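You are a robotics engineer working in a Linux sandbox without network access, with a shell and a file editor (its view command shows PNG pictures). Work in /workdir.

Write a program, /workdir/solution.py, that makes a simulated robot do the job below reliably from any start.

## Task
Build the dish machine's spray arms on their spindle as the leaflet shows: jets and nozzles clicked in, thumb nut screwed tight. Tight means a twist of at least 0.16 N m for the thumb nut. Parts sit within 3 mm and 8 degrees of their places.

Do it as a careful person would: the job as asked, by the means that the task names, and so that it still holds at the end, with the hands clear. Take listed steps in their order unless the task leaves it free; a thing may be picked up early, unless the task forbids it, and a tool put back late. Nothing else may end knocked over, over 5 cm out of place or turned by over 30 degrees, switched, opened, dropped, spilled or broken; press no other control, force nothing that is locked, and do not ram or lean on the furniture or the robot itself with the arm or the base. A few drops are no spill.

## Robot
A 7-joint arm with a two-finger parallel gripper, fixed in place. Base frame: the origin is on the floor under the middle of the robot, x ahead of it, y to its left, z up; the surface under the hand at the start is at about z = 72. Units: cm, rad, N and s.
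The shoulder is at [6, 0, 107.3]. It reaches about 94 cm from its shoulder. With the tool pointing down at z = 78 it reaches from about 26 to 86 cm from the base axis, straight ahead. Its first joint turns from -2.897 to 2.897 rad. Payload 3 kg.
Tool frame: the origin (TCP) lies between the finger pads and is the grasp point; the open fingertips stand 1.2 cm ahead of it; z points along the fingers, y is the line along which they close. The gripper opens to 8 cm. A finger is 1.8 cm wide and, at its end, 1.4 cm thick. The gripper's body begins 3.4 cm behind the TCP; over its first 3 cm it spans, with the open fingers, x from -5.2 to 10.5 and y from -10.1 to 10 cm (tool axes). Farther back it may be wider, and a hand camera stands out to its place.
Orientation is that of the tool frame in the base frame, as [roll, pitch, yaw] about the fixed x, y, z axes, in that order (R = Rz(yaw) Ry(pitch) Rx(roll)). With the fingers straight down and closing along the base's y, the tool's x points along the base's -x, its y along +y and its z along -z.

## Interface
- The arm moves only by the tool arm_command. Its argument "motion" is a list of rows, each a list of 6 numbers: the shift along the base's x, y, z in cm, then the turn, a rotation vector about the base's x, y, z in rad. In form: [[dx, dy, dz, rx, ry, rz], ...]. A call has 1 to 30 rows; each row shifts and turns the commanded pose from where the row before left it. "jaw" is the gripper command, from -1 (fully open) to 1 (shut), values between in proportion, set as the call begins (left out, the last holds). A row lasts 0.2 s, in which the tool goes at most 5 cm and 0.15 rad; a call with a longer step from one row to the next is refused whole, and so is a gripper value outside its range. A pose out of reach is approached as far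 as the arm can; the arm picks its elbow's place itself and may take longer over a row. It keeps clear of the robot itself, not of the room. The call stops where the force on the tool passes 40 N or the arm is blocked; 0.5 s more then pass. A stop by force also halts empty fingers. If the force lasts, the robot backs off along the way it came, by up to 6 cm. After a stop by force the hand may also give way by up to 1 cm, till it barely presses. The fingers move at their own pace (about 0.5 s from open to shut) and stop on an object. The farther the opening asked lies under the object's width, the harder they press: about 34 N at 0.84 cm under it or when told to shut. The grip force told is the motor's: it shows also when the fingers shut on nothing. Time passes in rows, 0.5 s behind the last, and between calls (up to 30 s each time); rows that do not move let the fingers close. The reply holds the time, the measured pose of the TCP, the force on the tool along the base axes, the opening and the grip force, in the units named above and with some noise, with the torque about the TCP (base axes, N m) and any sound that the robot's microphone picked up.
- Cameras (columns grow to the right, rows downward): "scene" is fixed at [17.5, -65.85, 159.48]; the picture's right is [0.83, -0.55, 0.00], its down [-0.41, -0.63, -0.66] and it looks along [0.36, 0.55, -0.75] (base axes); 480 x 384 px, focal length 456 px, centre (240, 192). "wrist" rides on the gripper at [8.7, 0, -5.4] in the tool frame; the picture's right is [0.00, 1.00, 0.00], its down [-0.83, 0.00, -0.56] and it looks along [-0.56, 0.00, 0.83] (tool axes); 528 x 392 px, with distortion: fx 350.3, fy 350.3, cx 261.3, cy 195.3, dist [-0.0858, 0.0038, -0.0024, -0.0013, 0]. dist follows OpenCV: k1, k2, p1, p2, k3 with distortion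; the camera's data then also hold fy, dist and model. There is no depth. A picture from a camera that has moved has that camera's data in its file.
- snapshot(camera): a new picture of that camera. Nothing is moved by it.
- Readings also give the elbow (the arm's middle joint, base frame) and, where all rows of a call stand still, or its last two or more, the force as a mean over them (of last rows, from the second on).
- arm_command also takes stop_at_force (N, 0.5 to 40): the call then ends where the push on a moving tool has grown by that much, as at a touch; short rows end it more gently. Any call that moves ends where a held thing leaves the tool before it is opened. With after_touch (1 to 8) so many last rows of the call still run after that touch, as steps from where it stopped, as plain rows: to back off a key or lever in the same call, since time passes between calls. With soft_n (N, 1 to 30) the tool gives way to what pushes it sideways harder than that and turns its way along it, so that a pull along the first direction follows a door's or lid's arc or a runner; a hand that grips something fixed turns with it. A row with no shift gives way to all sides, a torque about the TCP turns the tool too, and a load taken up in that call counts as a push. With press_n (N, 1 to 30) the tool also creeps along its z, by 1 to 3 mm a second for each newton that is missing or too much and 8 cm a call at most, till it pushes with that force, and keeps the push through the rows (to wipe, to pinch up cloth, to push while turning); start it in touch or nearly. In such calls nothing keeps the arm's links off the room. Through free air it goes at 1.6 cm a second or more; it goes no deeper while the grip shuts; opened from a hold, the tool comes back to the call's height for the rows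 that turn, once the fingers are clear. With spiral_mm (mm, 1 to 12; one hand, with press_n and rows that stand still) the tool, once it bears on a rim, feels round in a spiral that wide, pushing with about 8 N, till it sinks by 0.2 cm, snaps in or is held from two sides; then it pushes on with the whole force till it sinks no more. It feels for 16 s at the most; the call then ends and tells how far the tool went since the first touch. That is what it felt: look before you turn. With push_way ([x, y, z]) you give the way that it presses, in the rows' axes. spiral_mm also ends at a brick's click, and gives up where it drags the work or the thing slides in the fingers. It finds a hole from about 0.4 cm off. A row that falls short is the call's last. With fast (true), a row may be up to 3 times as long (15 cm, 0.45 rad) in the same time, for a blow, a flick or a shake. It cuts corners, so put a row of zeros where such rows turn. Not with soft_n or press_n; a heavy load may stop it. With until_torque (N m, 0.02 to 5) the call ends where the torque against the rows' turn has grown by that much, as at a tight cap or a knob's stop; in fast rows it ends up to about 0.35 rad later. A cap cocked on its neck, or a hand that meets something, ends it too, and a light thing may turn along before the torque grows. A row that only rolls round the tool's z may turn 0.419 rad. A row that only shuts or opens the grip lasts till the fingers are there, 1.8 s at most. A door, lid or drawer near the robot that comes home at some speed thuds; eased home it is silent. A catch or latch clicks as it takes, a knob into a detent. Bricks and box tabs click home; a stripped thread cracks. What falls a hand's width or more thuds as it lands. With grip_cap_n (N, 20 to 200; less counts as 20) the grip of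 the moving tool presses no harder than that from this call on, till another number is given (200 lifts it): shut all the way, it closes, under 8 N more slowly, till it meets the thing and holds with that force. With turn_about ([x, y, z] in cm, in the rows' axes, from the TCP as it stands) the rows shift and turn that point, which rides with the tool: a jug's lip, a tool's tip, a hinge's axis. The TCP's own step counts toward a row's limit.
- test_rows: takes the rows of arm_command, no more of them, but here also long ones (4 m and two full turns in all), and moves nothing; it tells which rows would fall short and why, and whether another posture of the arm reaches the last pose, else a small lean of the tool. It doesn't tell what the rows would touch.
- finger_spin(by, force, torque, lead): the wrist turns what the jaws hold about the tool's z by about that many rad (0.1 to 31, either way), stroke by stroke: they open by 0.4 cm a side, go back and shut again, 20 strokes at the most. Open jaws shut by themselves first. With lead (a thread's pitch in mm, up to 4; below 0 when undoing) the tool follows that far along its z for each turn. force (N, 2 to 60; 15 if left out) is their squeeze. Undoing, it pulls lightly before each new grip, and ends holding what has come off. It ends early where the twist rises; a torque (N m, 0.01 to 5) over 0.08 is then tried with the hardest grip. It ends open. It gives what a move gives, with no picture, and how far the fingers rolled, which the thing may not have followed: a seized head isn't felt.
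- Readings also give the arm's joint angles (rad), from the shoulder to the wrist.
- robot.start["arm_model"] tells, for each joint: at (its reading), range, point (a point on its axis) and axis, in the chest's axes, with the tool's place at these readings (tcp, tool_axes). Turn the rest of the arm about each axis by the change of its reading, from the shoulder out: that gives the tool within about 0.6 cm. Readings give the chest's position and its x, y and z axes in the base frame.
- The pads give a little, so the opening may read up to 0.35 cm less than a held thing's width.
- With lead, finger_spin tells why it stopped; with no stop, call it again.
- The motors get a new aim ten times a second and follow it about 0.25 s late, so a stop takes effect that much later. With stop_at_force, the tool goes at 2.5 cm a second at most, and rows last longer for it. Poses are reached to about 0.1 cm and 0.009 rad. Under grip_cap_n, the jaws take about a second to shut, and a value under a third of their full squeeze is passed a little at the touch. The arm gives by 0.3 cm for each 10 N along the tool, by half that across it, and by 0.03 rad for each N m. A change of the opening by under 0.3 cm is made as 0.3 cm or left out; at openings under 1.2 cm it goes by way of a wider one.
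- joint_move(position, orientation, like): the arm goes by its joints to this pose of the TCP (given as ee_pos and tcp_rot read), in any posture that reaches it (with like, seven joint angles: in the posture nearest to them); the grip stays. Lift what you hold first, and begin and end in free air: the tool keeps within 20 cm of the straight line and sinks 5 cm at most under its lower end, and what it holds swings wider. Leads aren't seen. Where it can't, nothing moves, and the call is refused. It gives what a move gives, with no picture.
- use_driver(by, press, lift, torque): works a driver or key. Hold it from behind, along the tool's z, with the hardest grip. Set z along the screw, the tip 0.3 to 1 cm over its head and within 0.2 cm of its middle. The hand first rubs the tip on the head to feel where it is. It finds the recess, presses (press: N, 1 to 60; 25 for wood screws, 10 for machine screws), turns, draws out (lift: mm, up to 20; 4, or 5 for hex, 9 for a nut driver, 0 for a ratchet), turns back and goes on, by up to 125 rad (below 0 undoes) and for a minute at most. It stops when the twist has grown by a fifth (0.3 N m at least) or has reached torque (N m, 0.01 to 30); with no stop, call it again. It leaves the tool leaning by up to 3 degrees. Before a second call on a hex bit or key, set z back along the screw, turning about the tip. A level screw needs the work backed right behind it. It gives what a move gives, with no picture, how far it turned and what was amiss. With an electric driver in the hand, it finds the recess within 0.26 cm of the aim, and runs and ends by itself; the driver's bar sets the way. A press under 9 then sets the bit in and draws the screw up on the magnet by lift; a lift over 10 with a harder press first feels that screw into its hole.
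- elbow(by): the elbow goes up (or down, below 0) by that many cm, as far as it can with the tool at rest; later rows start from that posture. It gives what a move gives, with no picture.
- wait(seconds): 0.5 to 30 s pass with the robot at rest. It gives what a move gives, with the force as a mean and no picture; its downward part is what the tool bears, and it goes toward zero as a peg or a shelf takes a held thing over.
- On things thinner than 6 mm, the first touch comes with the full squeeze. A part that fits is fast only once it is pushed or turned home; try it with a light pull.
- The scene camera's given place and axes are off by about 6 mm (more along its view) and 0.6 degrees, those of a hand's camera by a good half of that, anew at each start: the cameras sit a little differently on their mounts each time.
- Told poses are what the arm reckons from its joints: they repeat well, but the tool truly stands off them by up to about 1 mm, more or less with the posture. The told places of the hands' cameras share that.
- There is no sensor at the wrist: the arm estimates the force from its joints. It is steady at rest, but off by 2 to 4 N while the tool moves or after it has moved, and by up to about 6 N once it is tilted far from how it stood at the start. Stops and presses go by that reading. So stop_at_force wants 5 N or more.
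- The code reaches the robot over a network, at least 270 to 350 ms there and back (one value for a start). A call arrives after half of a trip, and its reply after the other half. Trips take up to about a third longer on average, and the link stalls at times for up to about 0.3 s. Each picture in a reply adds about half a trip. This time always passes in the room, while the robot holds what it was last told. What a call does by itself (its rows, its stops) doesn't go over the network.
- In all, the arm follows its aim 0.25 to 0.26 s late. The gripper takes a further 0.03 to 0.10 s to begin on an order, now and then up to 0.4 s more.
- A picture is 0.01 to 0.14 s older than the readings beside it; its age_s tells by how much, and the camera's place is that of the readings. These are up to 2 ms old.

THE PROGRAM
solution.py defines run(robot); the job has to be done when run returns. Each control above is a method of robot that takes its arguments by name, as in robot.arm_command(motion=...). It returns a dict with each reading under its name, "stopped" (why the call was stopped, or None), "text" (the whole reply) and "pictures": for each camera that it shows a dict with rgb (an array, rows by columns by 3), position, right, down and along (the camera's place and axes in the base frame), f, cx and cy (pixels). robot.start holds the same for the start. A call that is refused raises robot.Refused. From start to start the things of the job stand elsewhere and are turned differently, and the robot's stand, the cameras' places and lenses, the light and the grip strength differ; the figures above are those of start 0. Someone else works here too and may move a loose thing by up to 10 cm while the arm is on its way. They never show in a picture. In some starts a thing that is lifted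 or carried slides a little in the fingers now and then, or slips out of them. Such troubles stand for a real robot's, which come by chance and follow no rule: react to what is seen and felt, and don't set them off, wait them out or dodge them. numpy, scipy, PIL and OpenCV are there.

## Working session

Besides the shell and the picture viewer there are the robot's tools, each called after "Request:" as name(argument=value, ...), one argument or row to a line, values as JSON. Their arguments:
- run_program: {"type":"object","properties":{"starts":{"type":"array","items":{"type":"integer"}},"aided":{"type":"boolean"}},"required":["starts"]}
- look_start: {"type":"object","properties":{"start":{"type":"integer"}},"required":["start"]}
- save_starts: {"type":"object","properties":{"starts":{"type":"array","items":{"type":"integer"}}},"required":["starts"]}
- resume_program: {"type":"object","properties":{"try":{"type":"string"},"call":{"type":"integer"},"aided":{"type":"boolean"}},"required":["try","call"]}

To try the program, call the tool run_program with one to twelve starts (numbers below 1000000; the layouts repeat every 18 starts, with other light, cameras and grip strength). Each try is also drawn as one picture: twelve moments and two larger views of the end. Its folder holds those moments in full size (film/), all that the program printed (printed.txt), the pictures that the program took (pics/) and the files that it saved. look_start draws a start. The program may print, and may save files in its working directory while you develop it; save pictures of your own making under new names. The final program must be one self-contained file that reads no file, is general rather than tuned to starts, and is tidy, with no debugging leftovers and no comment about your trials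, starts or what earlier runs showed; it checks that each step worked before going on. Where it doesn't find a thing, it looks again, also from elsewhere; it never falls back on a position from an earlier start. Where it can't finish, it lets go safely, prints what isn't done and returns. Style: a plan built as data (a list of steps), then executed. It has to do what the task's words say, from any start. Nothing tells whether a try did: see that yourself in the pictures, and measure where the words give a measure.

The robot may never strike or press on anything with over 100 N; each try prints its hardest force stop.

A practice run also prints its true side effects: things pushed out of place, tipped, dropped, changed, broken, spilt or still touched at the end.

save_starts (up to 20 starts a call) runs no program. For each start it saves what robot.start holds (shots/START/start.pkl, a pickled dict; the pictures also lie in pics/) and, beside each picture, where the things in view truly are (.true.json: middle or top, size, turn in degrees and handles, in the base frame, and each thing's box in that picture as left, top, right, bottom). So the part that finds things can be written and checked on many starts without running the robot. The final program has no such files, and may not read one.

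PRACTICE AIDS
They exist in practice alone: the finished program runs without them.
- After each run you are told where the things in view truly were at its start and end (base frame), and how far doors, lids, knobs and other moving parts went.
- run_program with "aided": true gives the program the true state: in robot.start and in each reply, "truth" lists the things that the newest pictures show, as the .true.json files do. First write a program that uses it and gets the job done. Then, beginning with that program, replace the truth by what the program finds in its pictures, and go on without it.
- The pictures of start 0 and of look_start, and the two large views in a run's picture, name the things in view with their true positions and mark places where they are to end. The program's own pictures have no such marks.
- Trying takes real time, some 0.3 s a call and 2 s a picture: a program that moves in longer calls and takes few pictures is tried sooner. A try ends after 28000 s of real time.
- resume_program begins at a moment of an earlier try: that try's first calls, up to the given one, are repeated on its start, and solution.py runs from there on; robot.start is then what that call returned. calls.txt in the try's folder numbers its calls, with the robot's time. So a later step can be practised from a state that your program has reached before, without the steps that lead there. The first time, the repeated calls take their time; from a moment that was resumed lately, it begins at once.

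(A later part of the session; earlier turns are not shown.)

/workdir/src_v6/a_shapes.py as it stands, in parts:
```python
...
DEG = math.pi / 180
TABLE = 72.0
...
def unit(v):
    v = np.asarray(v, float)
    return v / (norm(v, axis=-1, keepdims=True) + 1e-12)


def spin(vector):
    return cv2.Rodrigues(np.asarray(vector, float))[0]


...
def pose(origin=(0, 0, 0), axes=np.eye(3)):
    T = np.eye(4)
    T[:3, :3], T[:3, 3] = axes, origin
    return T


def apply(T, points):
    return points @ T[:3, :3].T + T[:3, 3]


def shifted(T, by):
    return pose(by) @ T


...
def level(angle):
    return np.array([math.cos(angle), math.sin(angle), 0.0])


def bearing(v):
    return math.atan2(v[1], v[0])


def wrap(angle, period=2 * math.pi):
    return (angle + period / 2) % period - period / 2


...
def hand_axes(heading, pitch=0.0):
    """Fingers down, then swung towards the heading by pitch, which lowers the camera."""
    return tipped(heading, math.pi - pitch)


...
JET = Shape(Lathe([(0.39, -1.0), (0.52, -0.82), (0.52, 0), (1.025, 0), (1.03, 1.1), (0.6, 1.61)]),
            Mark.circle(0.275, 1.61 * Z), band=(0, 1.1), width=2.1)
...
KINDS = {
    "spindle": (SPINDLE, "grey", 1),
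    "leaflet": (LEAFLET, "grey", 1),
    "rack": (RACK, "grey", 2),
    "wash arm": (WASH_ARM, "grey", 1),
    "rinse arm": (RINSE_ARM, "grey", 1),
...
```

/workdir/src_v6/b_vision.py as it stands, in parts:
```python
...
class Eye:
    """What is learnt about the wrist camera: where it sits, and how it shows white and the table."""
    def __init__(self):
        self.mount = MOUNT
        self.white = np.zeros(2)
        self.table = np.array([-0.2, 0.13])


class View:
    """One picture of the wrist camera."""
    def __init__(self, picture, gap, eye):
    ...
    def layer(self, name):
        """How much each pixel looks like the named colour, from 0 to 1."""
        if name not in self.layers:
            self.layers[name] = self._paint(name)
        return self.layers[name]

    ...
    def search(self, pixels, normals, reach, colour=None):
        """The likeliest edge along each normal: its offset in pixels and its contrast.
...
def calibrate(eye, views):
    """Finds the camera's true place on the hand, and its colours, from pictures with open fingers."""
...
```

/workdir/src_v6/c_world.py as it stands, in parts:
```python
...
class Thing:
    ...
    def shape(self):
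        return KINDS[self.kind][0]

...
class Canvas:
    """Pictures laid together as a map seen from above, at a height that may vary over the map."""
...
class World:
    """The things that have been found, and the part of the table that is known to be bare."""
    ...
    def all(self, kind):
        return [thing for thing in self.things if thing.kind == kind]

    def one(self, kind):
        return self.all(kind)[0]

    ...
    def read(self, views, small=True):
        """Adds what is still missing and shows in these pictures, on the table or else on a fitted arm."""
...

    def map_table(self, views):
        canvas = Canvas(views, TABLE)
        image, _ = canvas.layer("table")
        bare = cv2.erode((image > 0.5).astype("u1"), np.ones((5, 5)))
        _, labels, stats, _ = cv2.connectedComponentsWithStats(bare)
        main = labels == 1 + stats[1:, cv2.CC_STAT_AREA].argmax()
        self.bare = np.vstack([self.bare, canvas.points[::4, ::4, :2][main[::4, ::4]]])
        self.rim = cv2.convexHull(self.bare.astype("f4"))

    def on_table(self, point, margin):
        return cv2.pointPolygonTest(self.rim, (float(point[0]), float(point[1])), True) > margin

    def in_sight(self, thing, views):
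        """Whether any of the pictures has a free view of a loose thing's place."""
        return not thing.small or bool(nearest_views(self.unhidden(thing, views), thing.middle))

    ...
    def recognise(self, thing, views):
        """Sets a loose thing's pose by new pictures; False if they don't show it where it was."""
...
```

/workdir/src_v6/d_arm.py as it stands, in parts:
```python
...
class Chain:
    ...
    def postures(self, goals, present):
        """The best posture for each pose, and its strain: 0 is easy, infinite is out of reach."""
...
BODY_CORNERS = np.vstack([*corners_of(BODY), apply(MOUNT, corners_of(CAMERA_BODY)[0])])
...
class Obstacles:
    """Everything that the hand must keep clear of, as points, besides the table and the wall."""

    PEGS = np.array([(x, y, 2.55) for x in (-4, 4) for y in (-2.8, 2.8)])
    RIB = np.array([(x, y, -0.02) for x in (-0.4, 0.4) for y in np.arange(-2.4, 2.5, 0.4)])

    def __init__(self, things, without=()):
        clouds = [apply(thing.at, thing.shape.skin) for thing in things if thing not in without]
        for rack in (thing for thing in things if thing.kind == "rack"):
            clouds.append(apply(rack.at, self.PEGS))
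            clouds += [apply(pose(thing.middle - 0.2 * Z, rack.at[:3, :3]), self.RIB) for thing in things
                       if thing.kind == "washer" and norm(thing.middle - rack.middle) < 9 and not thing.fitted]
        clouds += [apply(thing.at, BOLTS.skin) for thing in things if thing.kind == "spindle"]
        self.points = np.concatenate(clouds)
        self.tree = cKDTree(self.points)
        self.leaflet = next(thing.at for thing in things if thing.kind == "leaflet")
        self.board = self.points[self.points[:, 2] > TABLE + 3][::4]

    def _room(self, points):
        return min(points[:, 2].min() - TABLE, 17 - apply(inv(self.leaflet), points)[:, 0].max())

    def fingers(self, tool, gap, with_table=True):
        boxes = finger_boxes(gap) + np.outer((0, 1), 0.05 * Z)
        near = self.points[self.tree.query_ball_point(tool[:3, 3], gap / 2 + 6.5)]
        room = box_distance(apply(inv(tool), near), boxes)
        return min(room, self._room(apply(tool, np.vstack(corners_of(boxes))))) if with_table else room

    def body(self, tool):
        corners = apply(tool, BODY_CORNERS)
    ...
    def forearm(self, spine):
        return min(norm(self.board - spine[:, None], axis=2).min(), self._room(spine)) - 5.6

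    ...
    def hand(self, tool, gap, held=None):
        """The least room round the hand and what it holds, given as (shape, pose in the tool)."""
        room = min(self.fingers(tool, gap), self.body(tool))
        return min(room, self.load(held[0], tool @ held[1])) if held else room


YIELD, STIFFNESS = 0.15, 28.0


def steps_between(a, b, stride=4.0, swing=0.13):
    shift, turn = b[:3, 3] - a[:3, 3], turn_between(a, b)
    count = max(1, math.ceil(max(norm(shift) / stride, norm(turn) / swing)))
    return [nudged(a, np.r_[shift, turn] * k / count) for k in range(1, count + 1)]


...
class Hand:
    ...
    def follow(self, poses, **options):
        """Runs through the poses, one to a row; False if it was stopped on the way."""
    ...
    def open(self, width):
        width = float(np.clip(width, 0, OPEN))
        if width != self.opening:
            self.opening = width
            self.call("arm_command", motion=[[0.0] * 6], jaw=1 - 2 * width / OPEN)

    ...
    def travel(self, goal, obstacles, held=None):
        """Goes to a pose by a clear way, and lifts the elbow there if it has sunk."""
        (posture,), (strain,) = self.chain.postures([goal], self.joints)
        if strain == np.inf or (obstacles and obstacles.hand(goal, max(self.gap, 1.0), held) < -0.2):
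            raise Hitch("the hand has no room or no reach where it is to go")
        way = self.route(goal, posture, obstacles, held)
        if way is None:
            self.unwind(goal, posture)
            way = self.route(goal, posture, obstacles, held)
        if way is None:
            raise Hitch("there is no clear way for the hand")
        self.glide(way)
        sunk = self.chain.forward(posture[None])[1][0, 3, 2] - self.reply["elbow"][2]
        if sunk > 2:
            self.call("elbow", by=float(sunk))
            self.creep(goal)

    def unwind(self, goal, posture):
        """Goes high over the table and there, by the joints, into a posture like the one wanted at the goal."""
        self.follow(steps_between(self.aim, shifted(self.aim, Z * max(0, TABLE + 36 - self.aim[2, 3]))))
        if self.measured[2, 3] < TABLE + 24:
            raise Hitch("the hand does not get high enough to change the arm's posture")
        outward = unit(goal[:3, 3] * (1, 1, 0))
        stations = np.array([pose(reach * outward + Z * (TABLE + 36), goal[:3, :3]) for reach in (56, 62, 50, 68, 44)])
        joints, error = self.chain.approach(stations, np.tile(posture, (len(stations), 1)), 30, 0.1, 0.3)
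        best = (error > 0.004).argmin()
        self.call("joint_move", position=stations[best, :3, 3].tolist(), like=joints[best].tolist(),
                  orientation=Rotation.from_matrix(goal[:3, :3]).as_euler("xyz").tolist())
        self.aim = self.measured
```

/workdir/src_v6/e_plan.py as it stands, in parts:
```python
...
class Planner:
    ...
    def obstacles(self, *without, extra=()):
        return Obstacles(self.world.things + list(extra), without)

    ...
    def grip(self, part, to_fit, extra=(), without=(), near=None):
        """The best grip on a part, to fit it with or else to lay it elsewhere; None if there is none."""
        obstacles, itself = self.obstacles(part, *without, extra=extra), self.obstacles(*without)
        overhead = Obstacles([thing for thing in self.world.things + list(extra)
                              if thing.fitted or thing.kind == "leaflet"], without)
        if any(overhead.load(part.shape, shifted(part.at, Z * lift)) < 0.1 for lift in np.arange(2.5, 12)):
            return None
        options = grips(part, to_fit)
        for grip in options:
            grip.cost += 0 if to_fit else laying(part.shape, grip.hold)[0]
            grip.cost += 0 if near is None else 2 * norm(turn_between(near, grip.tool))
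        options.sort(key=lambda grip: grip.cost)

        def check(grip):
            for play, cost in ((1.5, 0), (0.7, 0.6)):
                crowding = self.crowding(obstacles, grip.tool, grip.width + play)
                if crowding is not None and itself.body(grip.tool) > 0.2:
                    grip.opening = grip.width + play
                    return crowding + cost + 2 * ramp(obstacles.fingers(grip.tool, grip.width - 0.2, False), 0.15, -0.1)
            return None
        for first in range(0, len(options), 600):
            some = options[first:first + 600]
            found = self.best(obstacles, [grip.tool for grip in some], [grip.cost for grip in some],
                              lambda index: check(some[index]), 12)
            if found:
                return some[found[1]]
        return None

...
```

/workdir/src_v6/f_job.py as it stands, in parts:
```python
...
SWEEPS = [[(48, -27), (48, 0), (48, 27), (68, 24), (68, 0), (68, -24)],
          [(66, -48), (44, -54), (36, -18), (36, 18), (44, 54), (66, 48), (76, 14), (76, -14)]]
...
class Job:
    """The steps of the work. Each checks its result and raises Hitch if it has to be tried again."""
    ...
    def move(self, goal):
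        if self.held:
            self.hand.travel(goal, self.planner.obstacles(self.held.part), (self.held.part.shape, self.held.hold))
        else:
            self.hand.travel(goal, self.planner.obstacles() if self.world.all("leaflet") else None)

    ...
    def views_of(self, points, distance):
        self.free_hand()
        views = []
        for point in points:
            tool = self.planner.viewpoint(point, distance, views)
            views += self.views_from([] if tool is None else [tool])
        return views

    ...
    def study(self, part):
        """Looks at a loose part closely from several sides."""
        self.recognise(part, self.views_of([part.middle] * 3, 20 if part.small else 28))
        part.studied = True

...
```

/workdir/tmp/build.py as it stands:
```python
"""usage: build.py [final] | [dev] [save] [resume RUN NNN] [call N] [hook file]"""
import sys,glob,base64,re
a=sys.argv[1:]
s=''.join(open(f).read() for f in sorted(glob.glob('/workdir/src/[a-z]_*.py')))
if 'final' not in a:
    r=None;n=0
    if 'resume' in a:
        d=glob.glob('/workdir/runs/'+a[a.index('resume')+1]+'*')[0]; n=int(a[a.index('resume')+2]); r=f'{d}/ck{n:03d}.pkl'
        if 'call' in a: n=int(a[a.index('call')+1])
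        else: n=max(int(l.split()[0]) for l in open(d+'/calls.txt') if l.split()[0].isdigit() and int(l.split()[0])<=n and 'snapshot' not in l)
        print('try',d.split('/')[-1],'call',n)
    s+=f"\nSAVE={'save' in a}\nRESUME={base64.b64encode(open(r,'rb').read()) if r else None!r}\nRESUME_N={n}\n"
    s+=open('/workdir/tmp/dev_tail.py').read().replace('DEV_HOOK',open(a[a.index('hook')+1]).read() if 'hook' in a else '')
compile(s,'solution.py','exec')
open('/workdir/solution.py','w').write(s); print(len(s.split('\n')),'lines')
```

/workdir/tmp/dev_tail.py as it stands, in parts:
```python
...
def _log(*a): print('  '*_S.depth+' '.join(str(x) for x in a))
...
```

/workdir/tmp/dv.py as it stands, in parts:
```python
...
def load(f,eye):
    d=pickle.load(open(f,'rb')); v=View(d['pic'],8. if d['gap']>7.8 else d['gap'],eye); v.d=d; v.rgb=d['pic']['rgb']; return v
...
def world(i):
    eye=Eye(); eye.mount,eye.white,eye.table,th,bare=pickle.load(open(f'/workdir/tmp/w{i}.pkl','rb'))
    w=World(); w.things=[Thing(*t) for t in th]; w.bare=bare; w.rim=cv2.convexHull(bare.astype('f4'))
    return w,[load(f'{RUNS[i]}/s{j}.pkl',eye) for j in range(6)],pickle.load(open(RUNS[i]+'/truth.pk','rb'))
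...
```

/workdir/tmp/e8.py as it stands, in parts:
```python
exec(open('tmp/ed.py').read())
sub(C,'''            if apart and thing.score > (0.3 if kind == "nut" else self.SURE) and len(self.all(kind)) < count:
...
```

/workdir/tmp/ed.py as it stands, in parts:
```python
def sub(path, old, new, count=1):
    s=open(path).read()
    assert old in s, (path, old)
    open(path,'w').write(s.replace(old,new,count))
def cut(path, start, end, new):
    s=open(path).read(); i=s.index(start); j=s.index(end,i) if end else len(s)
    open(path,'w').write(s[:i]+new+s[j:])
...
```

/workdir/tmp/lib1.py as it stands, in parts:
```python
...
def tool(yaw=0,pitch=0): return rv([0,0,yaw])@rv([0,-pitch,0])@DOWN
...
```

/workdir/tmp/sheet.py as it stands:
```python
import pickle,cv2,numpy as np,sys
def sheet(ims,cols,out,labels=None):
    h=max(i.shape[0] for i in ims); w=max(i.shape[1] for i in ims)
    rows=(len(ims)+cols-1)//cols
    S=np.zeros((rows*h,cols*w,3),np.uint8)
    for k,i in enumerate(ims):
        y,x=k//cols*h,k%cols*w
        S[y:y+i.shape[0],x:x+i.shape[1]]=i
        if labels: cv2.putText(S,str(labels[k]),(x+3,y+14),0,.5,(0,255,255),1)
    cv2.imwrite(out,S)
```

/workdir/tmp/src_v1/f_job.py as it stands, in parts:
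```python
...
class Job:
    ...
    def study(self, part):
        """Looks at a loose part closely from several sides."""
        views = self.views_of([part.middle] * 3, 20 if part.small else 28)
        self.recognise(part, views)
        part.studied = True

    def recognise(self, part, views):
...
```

View /workdir/tmp/o.png

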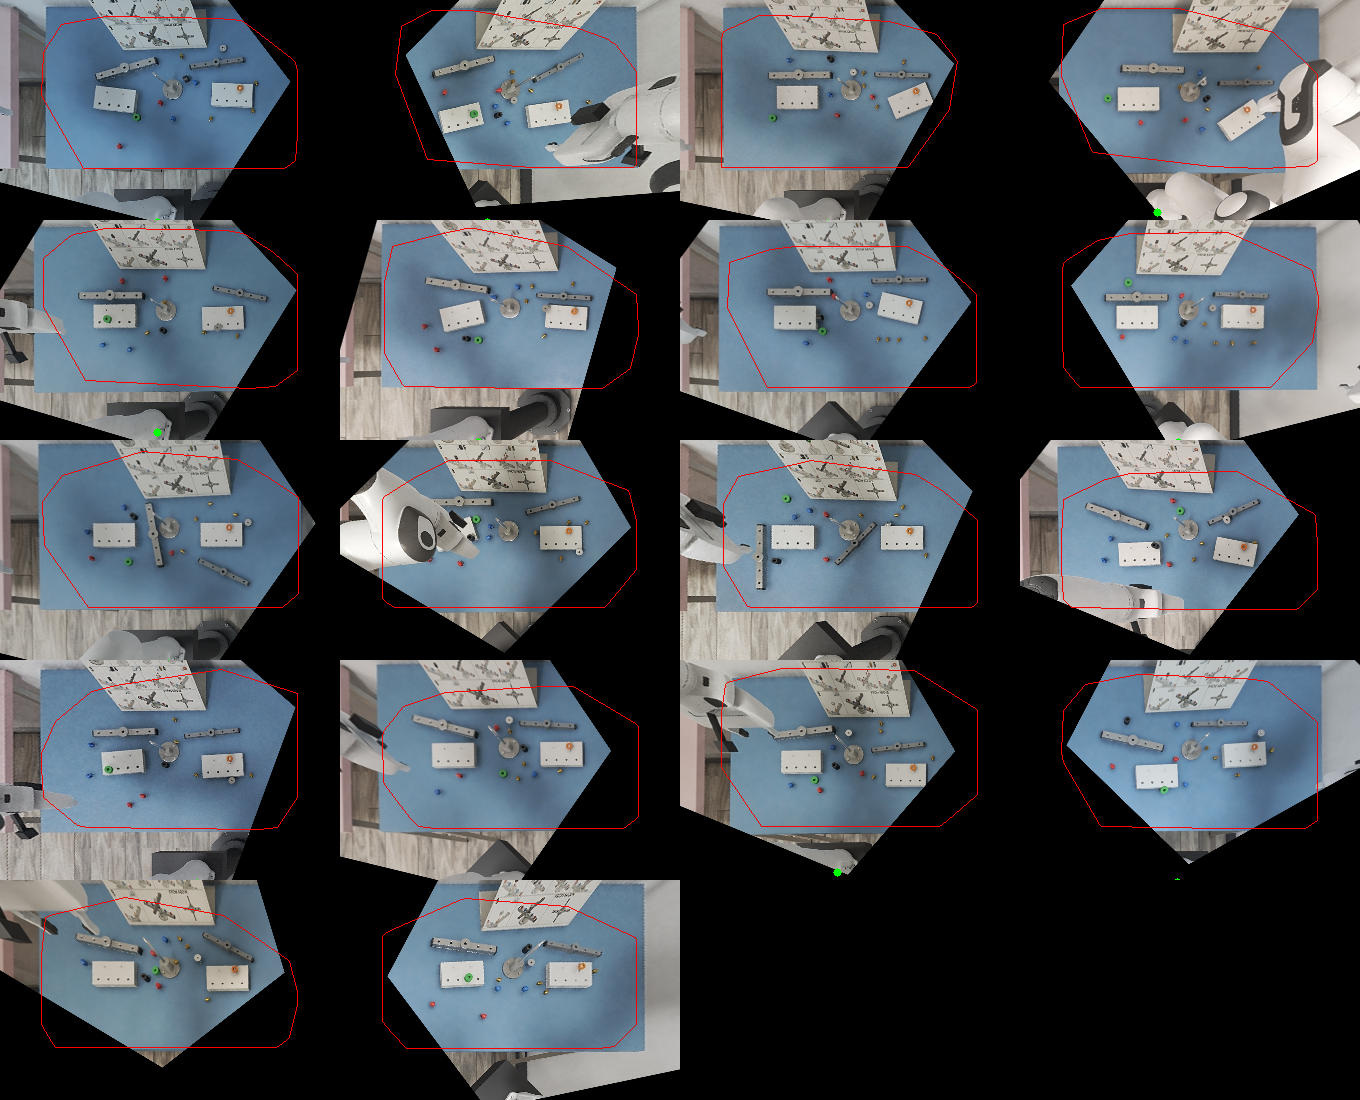

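```bash
cd /workdir && export OMP_NUM_THREADS=1 OPENBLAS_NUM_THREADS=1 && cat > tmp/t2.py <<'E'
exec(open('/workdir/tmp/dv.py').read())
import json,re
L={}
for i in range(18):
    w,views,_=world(i)
    sp=w.one('spindle').at[:2,3]; lf=w.one('leaflet')
    ang=round(lf.heading/(45*DEG))*45*DEG
    _,(a,b),deg=cv2.minAreaRect(w.rim)
    print(i,'%.1f'%(wrap(deg*DEG+(0 if b>a else math.pi/2)-ang,math.pi)/DEG),end='; ')
    L[i]=sp,spin(Z*ang)[:2,:2]
res=[]
for f in glob.glob('runs/*/pics/000_scene.json')+glob.glob('shots/*/pics/000_scene.json'):
    n=int(re.findall(r'(\d+)/pics',f)[0]); sp,ax=L[n%18]; j=json.load(open(f))
    eye,along=np.array(j['position']),np.array(j['along']); ahead=bearing(eye+along*(TABLE-eye[2])/along[2])
    m=99;fw=-99
    for reach,d in SWEEPS[0]:
        h=ahead+d*DEG; T=pose(reach*level(h)+Z*104,hand_axes(h,-15*DEG))
        c=(apply(T,BODY_CORNERS)[:,:2]-sp)@ax; m=min(m,c[:,1].min()); fw=max(fw,c[:,0].max())
    res.append((round(m),round(fw),n))
res=sorted(set(res)); print('\n',len(res),res[:8],max(r[1] for r in res))
E
python tmp/t2.py; grep -c joint_move runs/04[245]*/calls.txt | awk -F: '$2>0'; 
python - <<'E'
import glob,re
for f in sorted(glob.glob('/workdir/runs/0[34]*/log.txt')):
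    L=open(f).read().split('\n')
    for i,l in enumerate(L):
        if 'held thing left' in l and '#' in l:
            prev=[x for x in L[:i] if re.search(r'#\d+ arm',x)][-1]
            p0=re.search(r'p=(\[.*?\])',prev)[1]; p1=re.search(r'p=(\[.*?\])',l)[1]
            kind=[x for x in L[i:i+12] if 'slipped out' in x]
            k=re.search(r'the (.*?) has slipped',kind[0])[1] if kind else '?'
            nxt=[re.search(r'@(\[.*?\])',x)[1] for x in L[i:] if f'> take {k}@' in x][:3]
            print(f.split('/')[3],k,p0,'->',p1,re.search(r'row \d+',l)[0],re.search(r"'motion': \d+",l)[0],'then',nxt)
E
```

```text
0 0.0; 1 -4.6; 2 0.0; 3 -2.4; 4 -1.1; 5 -1.0; 6 0.0; 7 0.0; 8 0.0; 9 0.0; 10 0.0; 11 0.0; 12 -0.7; 13 0.0; 14 0.0; 15 -1.0; 16 0.0; 17 0.0; 
 98 [(-52, 9, 204), (-51, 13, 404), (-51, 14, 109), (-50, 8, 193), (-50, 9, 114), (-50, 14, 403), (-48, 14, 26), (-48, 14, 408)] 19
runs/042_start305/calls.txt:2
031_start182 ? [62.76, -21.76, 73.71] -> [62.73, -21.74, 78.58] row 6 'motion': 7 then []
031_start194 ? [52.07, -54.87, 77.69] -> [52.03, -54.9, 75.67] row 3 'motion': 3 then []
033_start26 ? [46.48, 33.09, 78.44] -> [46.6, 32.95, 87.71] row 5 'motion': 26 then []
034_start26 ? [42.5, 27.79, 73.5] -> [42.42, 27.76, 78.06] row 5 'motion': 7 then []
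034_start26 ? [47.67, 32.07, 78.49] -> [53.48, 24.51, 88.42] row 10 'motion': 26 then []
037_start210 ? [53.62, -27.12, 78.52] -> [58.25, -11.49, 88.6] row 10 'motion': 26 then []
037_start213 ? [73.75, -39.28, 73.36] -> [73.79, -39.27, 78.29] row 6 'motion': 7 then []
040_start211 ? [72.17, 43.68, 78.9] -> [71.52, 42.32, 81.74] row 4 'motion': 30 then []
040_start211 ? [52.26, 31.43, 84.38] -> [50.18, 21.75, 84.35] row 12 'motion': 17 then []
042_start303 ? [50.25, 26.61, 78.37] -> [49.1, 29.12, 78.4] row 4 'motion': 13 then []
042_start303 ? [45.2, -36.16, 78.51] -> [50.32, -31.17, 84.26] row 8 'motion': 25 then []
042_start305 ? [18.93, 54.02, 78.67] -> [23.97, 53.11, 90.46] row 9 'motion': 30 then []
042_start305 ? [71.64, 27.94, 80.79] -> [70.37, 29.32, 88.17] row 4 'motion': 15 then []
042_start306 ? [82.8, -10.74, 78.36] -> [54.62, -21.1, 84.29] row 17 'motion': 28 then []
042_start306 ? [36.78, 20.19, 78.51] -> [38.14, 18.58, 87.39] row 6 'motion': 30 then []
042_start306 ? [37.58, -43.77, 78.78] -> [43.9, -35.56, 88.76] row 7 'motion': 19 then []
042_start306 ? [48.13, -57.81, 73.63] -> [48.14, -57.86, 77.77] row 5 'motion': 7 then []
042_start306 ? [86.38, -31.57, 78.54] -> [74.75, -32.18, 78.59] row 4 'motion': 17 then []
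043_start303 ? [49.47, -46.48, 78.47] -> [52.38, -38.83, 88.4] row 11 'motion': 30 then []
044_start314 ? [77.8, -21.56, 78.52] -> [66.13, -26.74, 78.48] row 5 'motion': 14 then []
044_start316 ? [84.4, 3.24, 78.5] -> [71.63, 22.07, 91.58] row 21 'motion': 30 then []
```

```bash
cd /workdir && export OMP_NUM_THREADS=1 OPENBLAS_NUM_THREADS=1 && cat tmp/ed.py && cat > tmp/e10.py <<'E'
exec(open('tmp/ed.py').read())
sub(C,'''    def in_sight(self, thing, views):''','''    def ends(self):
        """Planes (normal, offset) that fence off all beyond the ends of the table as far as it has been seen."""
        _, (width, depth), degrees = cv2.minAreaRect(self.rim)
        normals = np.array([level((degrees + 90 * (depth > width) + end + doubt) * DEG)
                            for end in (0, 180) for doubt in (-6, -3, 0, 3, 6)])
        return np.c_[normals, 1 - (self.rim[:, 0] @ normals[:, :2].T).max(0)]

    def in_sight(self, thing, views):''')
sub(D,'''"""Everything that the hand must keep clear of, as points, besides the table and the wall."""''',
      '''"""Everything that the hand must keep clear of: things as points, the table and the walls as planes."""''')
sub(D,'''    def __init__(self, things, without=()):
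        clouds = [apply(thing.at, thing.shape.skin) for thing in things if thing not in without]
''','''    def __init__(self, things, ends, without=()):
        clouds = [np.zeros((1, 3))] + [apply(thing.at, thing.shape.skin) for thing in things if thing not in without]
''')
sub(D,'''        self.leaflet = next(thing.at for thing in things if thing.kind == "leaflet")
        self.board = self.points[self.points[:, 2] > TABLE + 3][::4]

    def _room(self, points):
        return min(points[:, 2].min() - TABLE, 17 - apply(inv(self.leaflet), points)[:, 0].max())
''','''        self.board = self.points[self.points[:, 2] > TABLE + 3][::4]
        back = [inv(thing.at @ pose(17 * X))[0] for thing in things if thing.kind == "leaflet"]
        self.ends, self.planes = ends, np.vstack([ends, *back, (0, 0, -1, TABLE)])

    def _room(self, points):
        return -(points @ self.planes[:, :3].T + self.planes[:, 3]).max()

    def away_from_ends(self, tool, room):
        """A pose, shifted along the table if it has less than this room from one of its ends."""
        lack = self.ends @ tool[:, 3] + room
        return shifted(tool, -max(lack.max(), 0) * self.ends[lack.argmax(), :3])
''')
sub(D,'''norm(self.board - spine[:, None], axis=2).min(), self._room(spine))''','''norm(self.board - spine[:, None], axis=2).min(initial=99), self._room(spine))''')
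sub(D,'''            self.unwind(goal, posture)
''','''            self.unwind(goal, posture, obstacles)
''')
sub(D,'''    def unwind(self, goal, posture):
        """Goes high over the table and there, by the joints, into a posture like the one wanted at the goal."""
''','''    def unwind(self, goal, posture, obstacles):
        """Goes high over the table and there, by the joints, into a posture like the one wanted at the goal."""
''')
sub(D,'''        outward = unit(goal[:3, 3] * (1, 1, 0))
        stations''','''        self.follow(steps_between(self.aim, obstacles.away_from_ends(self.aim, SWING)))
        outward = unit(obstacles.away_from_ends(goal, SWING)[:3, 3] * (1, 1, 0))
        stations''')
sub(D,'''YIELD, STIFFNESS = 0.15, 28.0
''','''YIELD, STIFFNESS = 0.15, 28.0
# How far the hand may swing out while the arm changes its posture.
SWING = 35.0
''')
sub(E,'''Obstacles(self.world.things + list(extra), without)''','''Obstacles(self.world.things + list(extra), self.world.ends(), without)''')
sub(E,'''if thing.fitted or thing.kind == "leaflet"], without)''','''if thing.fitted or thing.kind == "leaflet"], self.world.ends(), without)''')
sub(F,'''self.planner.obstacles() if self.world.all("leaflet") else None''','''self.planner.obstacles() if len(self.world.bare) else None''')
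sub(F,'''        self.recognise(part, self.views_of([part.middle] * 3, 20 if part.small else 28))
''','''        views = self.views_of([part.middle] * 3, 20 if part.small else 28)
        self.world.map_table(views)
        self.recognise(part, views)
''')
E
python tmp/e10.py && grep -n "Obstacles(" src/*.py | cut -c1-160
```

```text
def sub(path, old, new, count=1):
    s=open(path).read()
    assert old in s, (path, old)
    open(path,'w').write(s.replace(old,new,count))
def cut(path, start, end, new):
    s=open(path).read(); i=s.index(start); j=s.index(end,i) if end else len(s)
    open(path,'w').write(s[:i]+new+s[j:])
A,B,C,D,E,F=['/workdir/src/'+n for n in ('a_shapes.py','b_vision.py','c_world.py','d_arm.py','e_plan.py','f_job.py')]
src/e_plan.py:158:        return Obstacles(self.world.things + list(extra), self.world.ends(), without)
src/e_plan.py:196:        overhead = Obstacles([thing for thing in self.world.things + list(extra)
```

```bash
cd /workdir && export OMP_NUM_THREADS=1 OPENBLAS_NUM_THREADS=1 && cat > tmp/e11.py <<'E'
exec(open('tmp/ed.py').read())
cut(C,'    def map_table(self, views):','    def on_table(','''    def map_table(self, views):
        """Adds the largest bare patch that these pictures show to what is known of the table."""
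        if not views:
            return
        canvas = Canvas(views, TABLE)
        image, _ = canvas.layer("table")
        bare = cv2.erode((image > 0.5).astype("u1"), np.ones((5, 5)))
        count, labels, stats, _ = cv2.connectedComponentsWithStats(bare)
        if count > 1:
            main = labels == 1 + stats[1:, cv2.CC_STAT_AREA].argmax()
            self.bare = np.vstack([self.bare, canvas.points[::4, ::4, :2][main[::4, ::4]]])
            self.rim = cv2.convexHull(self.bare.astype("f4"))

''')
E
python tmp/e11.py; cat > tmp/t3.py <<'E'
exec(open('/workdir/tmp/dv.py').read())
import json,re
from PIL import Image
class R: pass
for i in range(18):
    w,views,_=world(i)
    sp=w.one('spindle').at[:2,3]; ang=round(w.one('leaflet').heading/(45*DEG))*45*DEG; ax=spin(Z*ang)[:2,:2]
    r=R(); r.start=pickle.load(open(f'/workdir/shots/{i}/start.pkl','rb')); job=Job(r); job.world=job.planner.world=w
    ob=job.planner.obstacles(); m=0; rej=tot=0
    for s in range(16):
        aside=9*math.sin(2.4*s)
        for places in SWEEPS:
            for reach,d in places:
                h=job.ahead+(d+aside)*DEG; T=pose(reach*level(h)+Z*104,hand_axes(h,-15*DEG)); tot+=1
                if ob.hand(T,8)<-0.2: rej+=1; continue
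                m=min(m,((apply(T,BODY_CORNERS)[:,:2]-sp)@ax)[:,1].min())
    # where the fence stands at three depths
    f=[]
    for fwd in (-60,-35,0,25):
        ys=np.arange(-80,80,.5); ok=[y for y in ys if ob._room(np.r_[sp+ax@(fwd,y),100][None])>0]; f.append((min(ok),max(ok)))
    print(i,'rejected %d/%d'%(rej,tot),'nearest %.1f'%m,np.array(f).ravel())
# pictures of the failed try, taken near the wall
w,_,_=world(12); sp=w.one('spindle').at[:2,3]; eye=Eye(); V=[]
for f in sorted(glob.glob('runs/045_start408/pics/*_wrist.json')):
    j=json.load(open(f)); j['rgb']=np.array(Image.open(f[:-4]+'png').convert('RGB')); j['dist']=np.array(j.get('dist',np.zeros(5)))
    V.append((int(f.split('/')[-1][:3]),View(j,8.,eye)))
calibrate(eye,[v for n,v in V if n in(2,10,12)])
for n,v in V:
    if n>284:
        v.layers.clear(); x=World(); x.map_table([v])
        if len(x.bare) and x.bare[:,1].min()-sp[1]<-55: print(n,np.round(x.bare.min(0)-sp),end='; ')
E
python tmp/t3.py
```

```text
0 rejected 14/224 nearest -61.0 [-59.   57.  -61.5  59.5 -62.5  63.  -61.   61. ]
1 rejected 16/224 nearest -61.3 [-57.5  54.  -62.   54.5 -62.   55.5 -61.5  54. ]
2 rejected 29/224 nearest -49.3 [-45.   60.5 -47.5  63.  -51.   63.  -51.5  63. ]
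3 rejected 9/224 nearest -60.5 [-59.   58.5 -62.5  60.  -63.   62.5 -61.5  62. ]
4 rejected 14/224 nearest -62.5 [-59.   56.5 -62.   58.5 -63.5  61.5 -62.   62. ]
5 rejected 14/224 nearest -58.6 [-57.   58.5 -60.   60.5 -62.5  62.  -60.5  60.5]
6 rejected 27/224 nearest -60.6 [-59.5  53.5 -62.   56.  -62.   60.  -60.5  59. ]
7 rejected 16/224 nearest -59.8 [-56.5  58.5 -59.   61.5 -62.5  62.5 -61.   62. ]
8 rejected 16/224 nearest -61.6 [-60.   56.  -62.5  59.  -63.   62.  -62.   61.5]
9 rejected 15/224 nearest -61.2 [-58.   60.  -60.5  62.5 -62.   62.5 -60.   61.5]
10 rejected 17/224 nearest -60.3 [-60.   57.5 -62.5  60.5 -62.5  62.  -60.5  61. ]
11 rejected 12/224 nearest -61.9 [-59.5  59.  -62.   61.5 -62.5  62.5 -60.   61. ]
12 rejected 13/224 nearest -61.8 [-58.5  58.5 -61.5  60.5 -63.   62.5 -63.   59.5]
13 rejected 20/224 nearest -55.9 [-60.   57.5 -62.5  60.  -63.   62.5 -61.5  61. ]
14 rejected 16/224 nearest -60.3 [-58.5  57.5 -61.5  60.  -62.5  63.  -62.   62. ]
15 rejected 12/224 nearest -62.9 [-59.5  58.  -62.5  60.  -63.   63.  -61.5  61.5]
16 rejected 24/224 nearest -55.2 [-58.5  59.5 -61.   62.  -61.5  63.  -59.   61. ]
17 rejected 13/224 nearest -62.1 [-58.5  59.  -61.5  61.5 -62.   62.5 -61.   61.5]
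323 [-39. -64.]; 333 [-20. -64.]; 336 [-40. -64.]; 338 [-40. -64.]; 350 [-16. -64.]; 365 [-39. -64.]; 375 [-19. -64.]; 377 [-39. -64.]; 380 [-40. -64.]; 382 [-40. -64.]; 392 [-11. -64.]; 407 [-39. -64.]; 417 [-28. -64.]; 419 [-37. -64.]; 421 [-40. -64.]; 424 [-40. -58.]; 449 [-39. -64.]; 451 [-34. -57.]; 457 [-14. -58.]; 459 [-31. -64.]; 461 [-39. -64.]; 463 [-40. -64.]; 465 [-40. -64.]; 476 [ -7. -63.]; 490 [-39. -64.]; 501 [-22. -64.]; 504 [-39. -64.]; 507 [-40. -64.]; 509 [-40. -64.]; 519 [-16. -64.]; 535 [-39. -64.]; 545 [-18. -64.]; 547 [-39. -64.]; 549 [-40. -64.]; 552 [-40. -64.]; 562 [-13. -64.]; 578 [-39. -64.]; 588 [-26. -64.]; 590 [-38. -64.]; 592 [-40. -64.]; 594 [-40. -59.]; 605 [ -6. -56.]; 620 [-39. -64.]; 623 [-35. -58.]; 629 [-14. -59.]; 631 [-31. -64.]; 633 [-39. -64.]; 635 [-40. -64.]; 637 [-40. -60.]; 648 [ -6. -58.]; 
```

```bash
cd /workdir && export OMP_NUM_THREADS=1 OPENBLAS_NUM_THREADS=1 && cat > tmp/hk20.py <<'E'
def _stress(job):
    w=job.world; KINDS['red jet']=(JET,'red',3)
    ax=w.one('leaflet').at[:3,:3]
    World.read=lambda *a,**k:None
    for k,(fwd,side) in enumerate([(-30,-58),(0,-60),(20,-50),(-20,58),(-35,-40),(10,55)]):
        w.last_seen=job.axis+ax@(fwd,side,0)
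        try: job.search()
        except Hitch as h: _log('searched',k,h)
        if k<3:
            job.views_of([w.last_seen],20)
            goal=job.hand.aim@pose(axes=spin(Z*2.8))
            (posture,),(strain,)=job.hand.chain.postures([goal],job.hand.joints)
            try: job.hand.unwind(goal,posture,job.planner.obstacles())
            except Hitch as h: _log('unwind',h)
Job._stress=_stress
PLAN=[PLAN[0],('stress',Job._stress)]
E
python tmp/build.py dev hook tmp/hk20.py
```

```text
2571 lines
```

Request:
run_program(
  starts=[408,402,403],
  aided=false,
)

```text
start 408: the program ran to its end; ended at 568 s after 256 calls; force stops 0; side effects: none; picture: runs/047_start408/film.png
truly, at the start (base frame, cm): arm bearing middle [57.3, 42.1, 74.4], turned -72.0 degrees; wash arm middle [75.8, 35.2, 73.2], turned 92.0 degrees; arm spacer middle [59.8, 15.3, 73.1], turned 14.0 degrees; rinse arm middle [75.4, -7.6, 73.0], turned -84.0 degrees; thrust washer middle [62.1, -17.0, 74.8], turned -87.0 degrees; red jet middle [44.6, 26.8, 73.0], turned -112.0 degrees; blue jet middle [54.7, 53.2, 73.0], turned 132.0 degrees; blue jet middle [69.8, 52.1, 73.0], turned 76.0 degrees; red jet middle [39.9, 33.1, 73.0], turned 25.0 degrees; rinse nozzle middle [54.7, 0.3, 72.7], turned -126.0 degrees; rinse nozzle middle [82.3, 10.9, 72.7], turned -131.0 degrees; rinse nozzle middle [54.6, -27.0, 72.7], turned 13.0 degrees; rinse nozzle middle [71.2, 10.0, 72.7], turned -111.0 degrees; thumb nut middle [51.8, -17.5, 72.8], turned -29.0 degrees
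truly, at the end (base frame, cm): arm bearing middle [57.3, 42.1, 74.4], turned -72.0 degrees; wash arm middle [75.8, 35.2, 73.2], turned 92.0 degrees; arm spacer middle [59.8, 15.3, 73.1], turned 14.0 degrees; rinse arm middle [75.4, -7.6, 73.0], turned -84.0 degrees; thrust washer middle [62.1, -17.0, 74.8], turned -87.0 degrees; red jet middle [44.6, 26.8, 73.0], turned -112.0 degrees; blue jet middle [54.7, 53.2, 73.0], turned 132.0 degrees; blue jet middle [69.8, 52.1, 73.0], turned 76.0 degrees; red jet middle [39.9, 33.1, 73.0], turned 25.0 degrees; rinse nozzle middle [54.7, 0.3, 72.7], turned -126.0 degrees; rinse nozzle middle [82.3, 10.9, 72.7], turned -131.0 degrees; rinse nozzle middle [54.6, -27.0, 72.7], turned 13.0 degrees; rinse nozzle middle [71.2, 10.0, 72.7], turned -111.0 degrees; thumb nut middle [51.8, -17.5, 72.8], turned -29.0 degrees; nozzle rack middle [59.1, -13.1, 73.3], turned -87.0 degrees
The spray arms are built.

start 402: the program ran to its end; ended at 575 s after 254 calls; force stops 0; side effects: none; picture: runs/047_start402/film.png
truly, at the start (base frame, cm): arm bearing middle [38.1, 48.4, 72.5], turned 70.0 degrees; wash arm middle [43.6, 69.4, 73.2], turned 135.0 degrees; arm spacer middle [42.0, 53.6, 73.4], turned 44.0 degrees; rinse arm middle [82.3, 39.5, 73.0], turned -44.0 degrees; thrust washer middle [77.3, 27.4, 74.8], turned -58.0 degrees; red jet middle [58.1, 63.4, 73.0], turned 80.0 degrees; blue jet middle [28.1, 49.9, 73.0], turned -51.0 degrees; blue jet middle [65.9, 45.8, 73.0], turned 119.0 degrees; red jet middle [53.9, 56.1, 73.0], turned -73.0 degrees; rinse nozzle middle [61.4, 19.2, 72.7], turned 25.0 degrees; rinse nozzle middle [57.6, 23.2, 72.7], turned 41.0 degrees; rinse nozzle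 middle [54.6, 26.4, 72.7], turned -159.0 degrees; rinse nozzle middle [71.2, 10.6, 72.7], turned 57.0 degrees; thumb nut middle [63.2, 40.9, 72.8], turned -89.0 degrees; jet rack middle [33.6, 61.9, 73.2], turned -45.0 degrees
truly, at the end (base frame, cm): arm bearing middle [38.1, 48.4, 72.5], turned 70.0 degrees; wash arm middle [43.6, 69.4, 73.2], turned 135.0 degrees; arm spacer middle [42.0, 53.6, 73.4], turned 44.0 degrees; rinse arm middle [82.3, 39.5, 73.0], turned -44.0 degrees; thrust washer middle [77.3, 27.4, 74.8], turned -58.0 degrees; red jet middle [58.1, 63.4, 73.0], turned 80.0 degrees; blue jet middle [28.1, 49.9, 73.0], turned -51.0 degrees; blue jet middle [65.9, 45.8, 73.0], turned 119.0 degrees; red jet middle [53.9, 56.1, 73.0], turned -73.0 degrees; rinse nozzle middle [61.4, 19.2, 72.7], turned 25.0 degrees; rinse nozzle middle [57.6, 23.2, 72.7], turned 41.0 degrees; rinse nozzle middle [54.6, 26.4, 72.7], turned -159.0 degrees; rinse nozzle middle [71.2, 10.6, 72.7], turned 57.0 degrees; thumb nut middle [63.2, 40.9, 72.8], turned -89.0 degrees; nozzle rack middle [72.8, 29.3, 73.3], turned -58.0 degrees; spray arm leaflet middle [76.1, 66.0, 85.3], turned -44.0 degrees
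The spray arms are built.

start 403: the program ran to its end; ended at 537 s after 240 calls; force stops 0; side effects: none; picture: runs/047_start403/film.png
truly, at the start (base frame, cm): arm bearing middle [73.6, -39.5, 72.5], turned -56.0 degrees; wash arm middle [65.3, -36.8, 73.2], turned -135.0 degrees; arm spacer middle [39.9, -44.4, 73.1], turned -114.0 degrees; rinse arm middle [29.5, -74.6, 73.0], turned -137.0 degrees; thrust washer middle [20.6, -72.0, 74.8], turned -137.0 degrees; red jet middle [50.2, -53.7, 73.0], turned 90.0 degrees; blue jet middle [37.6, -36.3, 73.0], turned 66.0 degrees; blue jet middle [32.7, -38.7, 73.0], turned -130.0 degrees; red jet middle [56.6, -18.1, 73.0], turned -69.0 degrees; rinse nozzle middle [21.7, -48.9, 72.7], turned 32.0 degrees; rinse nozzle middle [32.3, -51.7, 72.7], turned 39.0 degrees; rinse nozzle middle [15.7, -54.7, 72.7], turned 142.0 degrees; rinse nozzle middle [8.4, -62.3, 72.7], turned 47.0 degrees; thumb nut middle [35.1, -59.6, 72.8], turned -121.0 degrees
truly, at the end (base frame, cm): arm bearing middle [73.6, -39.5, 72.5], turned -56.0 degrees; wash arm middle [65.3, -36.8, 73.2], turned -135.0 degrees; arm spacer middle [39.9, -44.4, 73.1], turned -114.0 degrees; rinse arm middle [29.5, -74.6, 73.0], turned -137.0 degrees; thrust washer middle [20.6, -72.0, 74.8], turned -137.0 degrees; red jet middle [50.2, -53.7, 73.0], turned 90.0 degrees; blue jet middle [37.6, -36.3, 73.0], turned 66.0 degrees; blue jet middle [32.7, -38.7, 73.0], turned -130.0 degrees; red jet middle [56.6, -18.1, 73.0], turned -69.0 degrees; rinse nozzle middle [21.7, -48.9, 72.7], turned 32.0 degrees; rinse nozzle middle [32.3, -51.7, 72.7], turned 39.0 degrees; rinse nozzle middle [15.7, -54.7, 72.7],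 turned 142.0 degrees; rinse nozzle middle [8.4, -62.3, 72.7], turned 47.0 degrees; thumb nut middle [35.1, -59.6, 72.8], turned -121.0 degrees; jet rack middle [58.3, -30.1, 73.2], turned -135.0 degrees
The spray arms are built.
```

```bash
cd /workdir; for d in runs/047*; do echo $d; grep -n "stopped\|blocked\|reach\|unwind\|searched\|joint_\|CRASH" $d/log.txt | cut -c1-230; done
```

```text
runs/047_start402
85:searched 0 not found: red jet
90:#60 joint_ {'position': array([ 55.63,   6.45, 108.  ]), 'like': array([ 0.16, -0.2 ,  0.01,  2.3 , -0.17,  0.93, -2.5 ]), 'orientation': array([ 3.08, -0.16, -0.38])} t=151.6 p=[55.66, 6.42, 108.02] F=[-1.6, 0.9, -1.8] gap=8.0
133:searched 1 not found: red jet
138:#99 joint_ {'position': array([ 52.83,  18.58, 108.  ]), 'like': array([ 0.47, -0.26, -0.  ,  2.43, -0.64,  0.75, -2.11]), 'orientation': array([ 2.95, -0.49, -0.09])} t=245.6 p=[52.78, 18.63, 108.0] F=[-0.6, 2.2, -0.6] gap=8.
182:searched 2 not found: red jet
185:#137 joint_ {'position': array([ 42.98,  35.9 , 108.  ]), 'like': array([ 0.76,  0.05,  0.  ,  1.94,  0.02,  1.41, -3.42]), 'orientation': array([-3.05,  0.25,  1.05])} t=325.6 p=[42.99, 35.86, 107.98] F=[-2.3, 2.2, -0.9] gap=
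230:searched 3 not found: red jet
281:searched 4 not found: red jet
329:searched 5 not found: red jet
runs/047_start403
77:searched 0 not found: red jet
82:#52 joint_ {'position': array([  1.41, -55.98, 108.  ]), 'like': array([-1.63, -0.03,  0.01,  2.12, -0.15,  0.93, -2.65]), 'orientation': array([ 3.08, -0.16, -2.03])} t=137.8 p=[1.41, -56.0, 107.97] F=[3.9, 0.4, -0.1] gap=8.01
126:searched 1 not found: red jet
129:#90 arm_co {'motion': 7} t=217.0 p=[2.89, -87.34, 107.03] F=[0.2, -0.6, -1.4] gap=8.01   ['out of reach, approached as far as the arm can: row 7 (row 7: the arm is stretched; short by 1.1 cm and 0.0 rad)']
131:#92 joint_ {'position': array([ 16.28, -53.58, 108.  ]), 'like': array([-1.31, -0.15, -0.01,  2.34, -0.61,  0.66, -2.27]), 'orientation': array([ 2.95, -0.49, -1.71])} t=225.0 p=[16.28, -53.53, 108.0] F=[1.6, 1.4, 1.5] gap=8.0
178:searched 2 not found: red jet
181:#133 joint_ {'position': array([ 44.25, -34.32, 108.  ]), 'like': array([-0.73,  0.05,  0.  ,  1.94, -0.02,  1.41, -3.54]), 'orientation': array([-3.05,  0.25, -0.31])} t=315.2 p=[44.22, -34.31, 108.0] F=[0.9, -1.6, -2.4] gap=
227:searched 3 not found: red jet
270:searched 4 not found: red jet
315:searched 5 not found: red jet
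runs/047_start408
78:searched 0 not found: red jet
83:#53 joint_ {'position': array([ 52.5 , -19.49, 108.  ]), 'like': array([-0.36, -0.13,  0.01,  2.2 , -0.2 ,  1.08, -1.81]), 'orientation': array([ 3.08, -0.16, -1.58])} t=143.8 p=[52.47, -19.5, 107.94] F=[-1.9, -0.7, 0.7] gap=7.
132:searched 1 not found: red jet
137:#98 joint_ {'position': array([ 54.74, -11.83, 108.  ]), 'like': array([-0.18, -0.23,  0.01,  2.37, -0.38,  0.84, -2.29]), 'orientation': array([ 3.02, -0.33, -0.77])} t=242.8 p=[54.72, -11.78, 108.01] F=[1.1, -1.1, -0.2] gap=
185:searched 2 not found: red jet
190:#142 joint_ {'position': array([ 55.21,  -9.39, 108.  ]), 'like': array([-0.19, -0.29,  0.01,  2.48, -0.12,  0.62, -3.18]), 'orientation': array([ 3.02, -0.33, -0.03])} t=336.2 p=[55.24, -9.4, 108.04] F=[0.8, -0.1, -0.8] gap=7
239:searched 3 not found: red jet
288:searched 4 not found: red jet
331:searched 5 not found: red jet
```

```bash
cd /workdir && export OMP_NUM_THREADS=1 OPENBLAS_NUM_THREADS=1 && python tmp/build.py final && python tmp/undef.py | grep -v "unused local"; tail -12 solution.py; cp solution.py final_048.py; cp -r src src_v7
```

```text
2410 lines
unused globals {'run'}
unused methods []
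long lines []
    ("arms still crossed", Job.cross_arms, 6 * DEG),
]


def run(robot):
    job = Job(robot)
    for index, (_, *step) in enumerate(PLAN):
        if not job.attempt(*step):
            job.attempt(Job.free_hand)
            print("Not done: " + "; ".join(name for name, *_ in PLAN[index:]))
            return
    print("The spray arms are built.")
```

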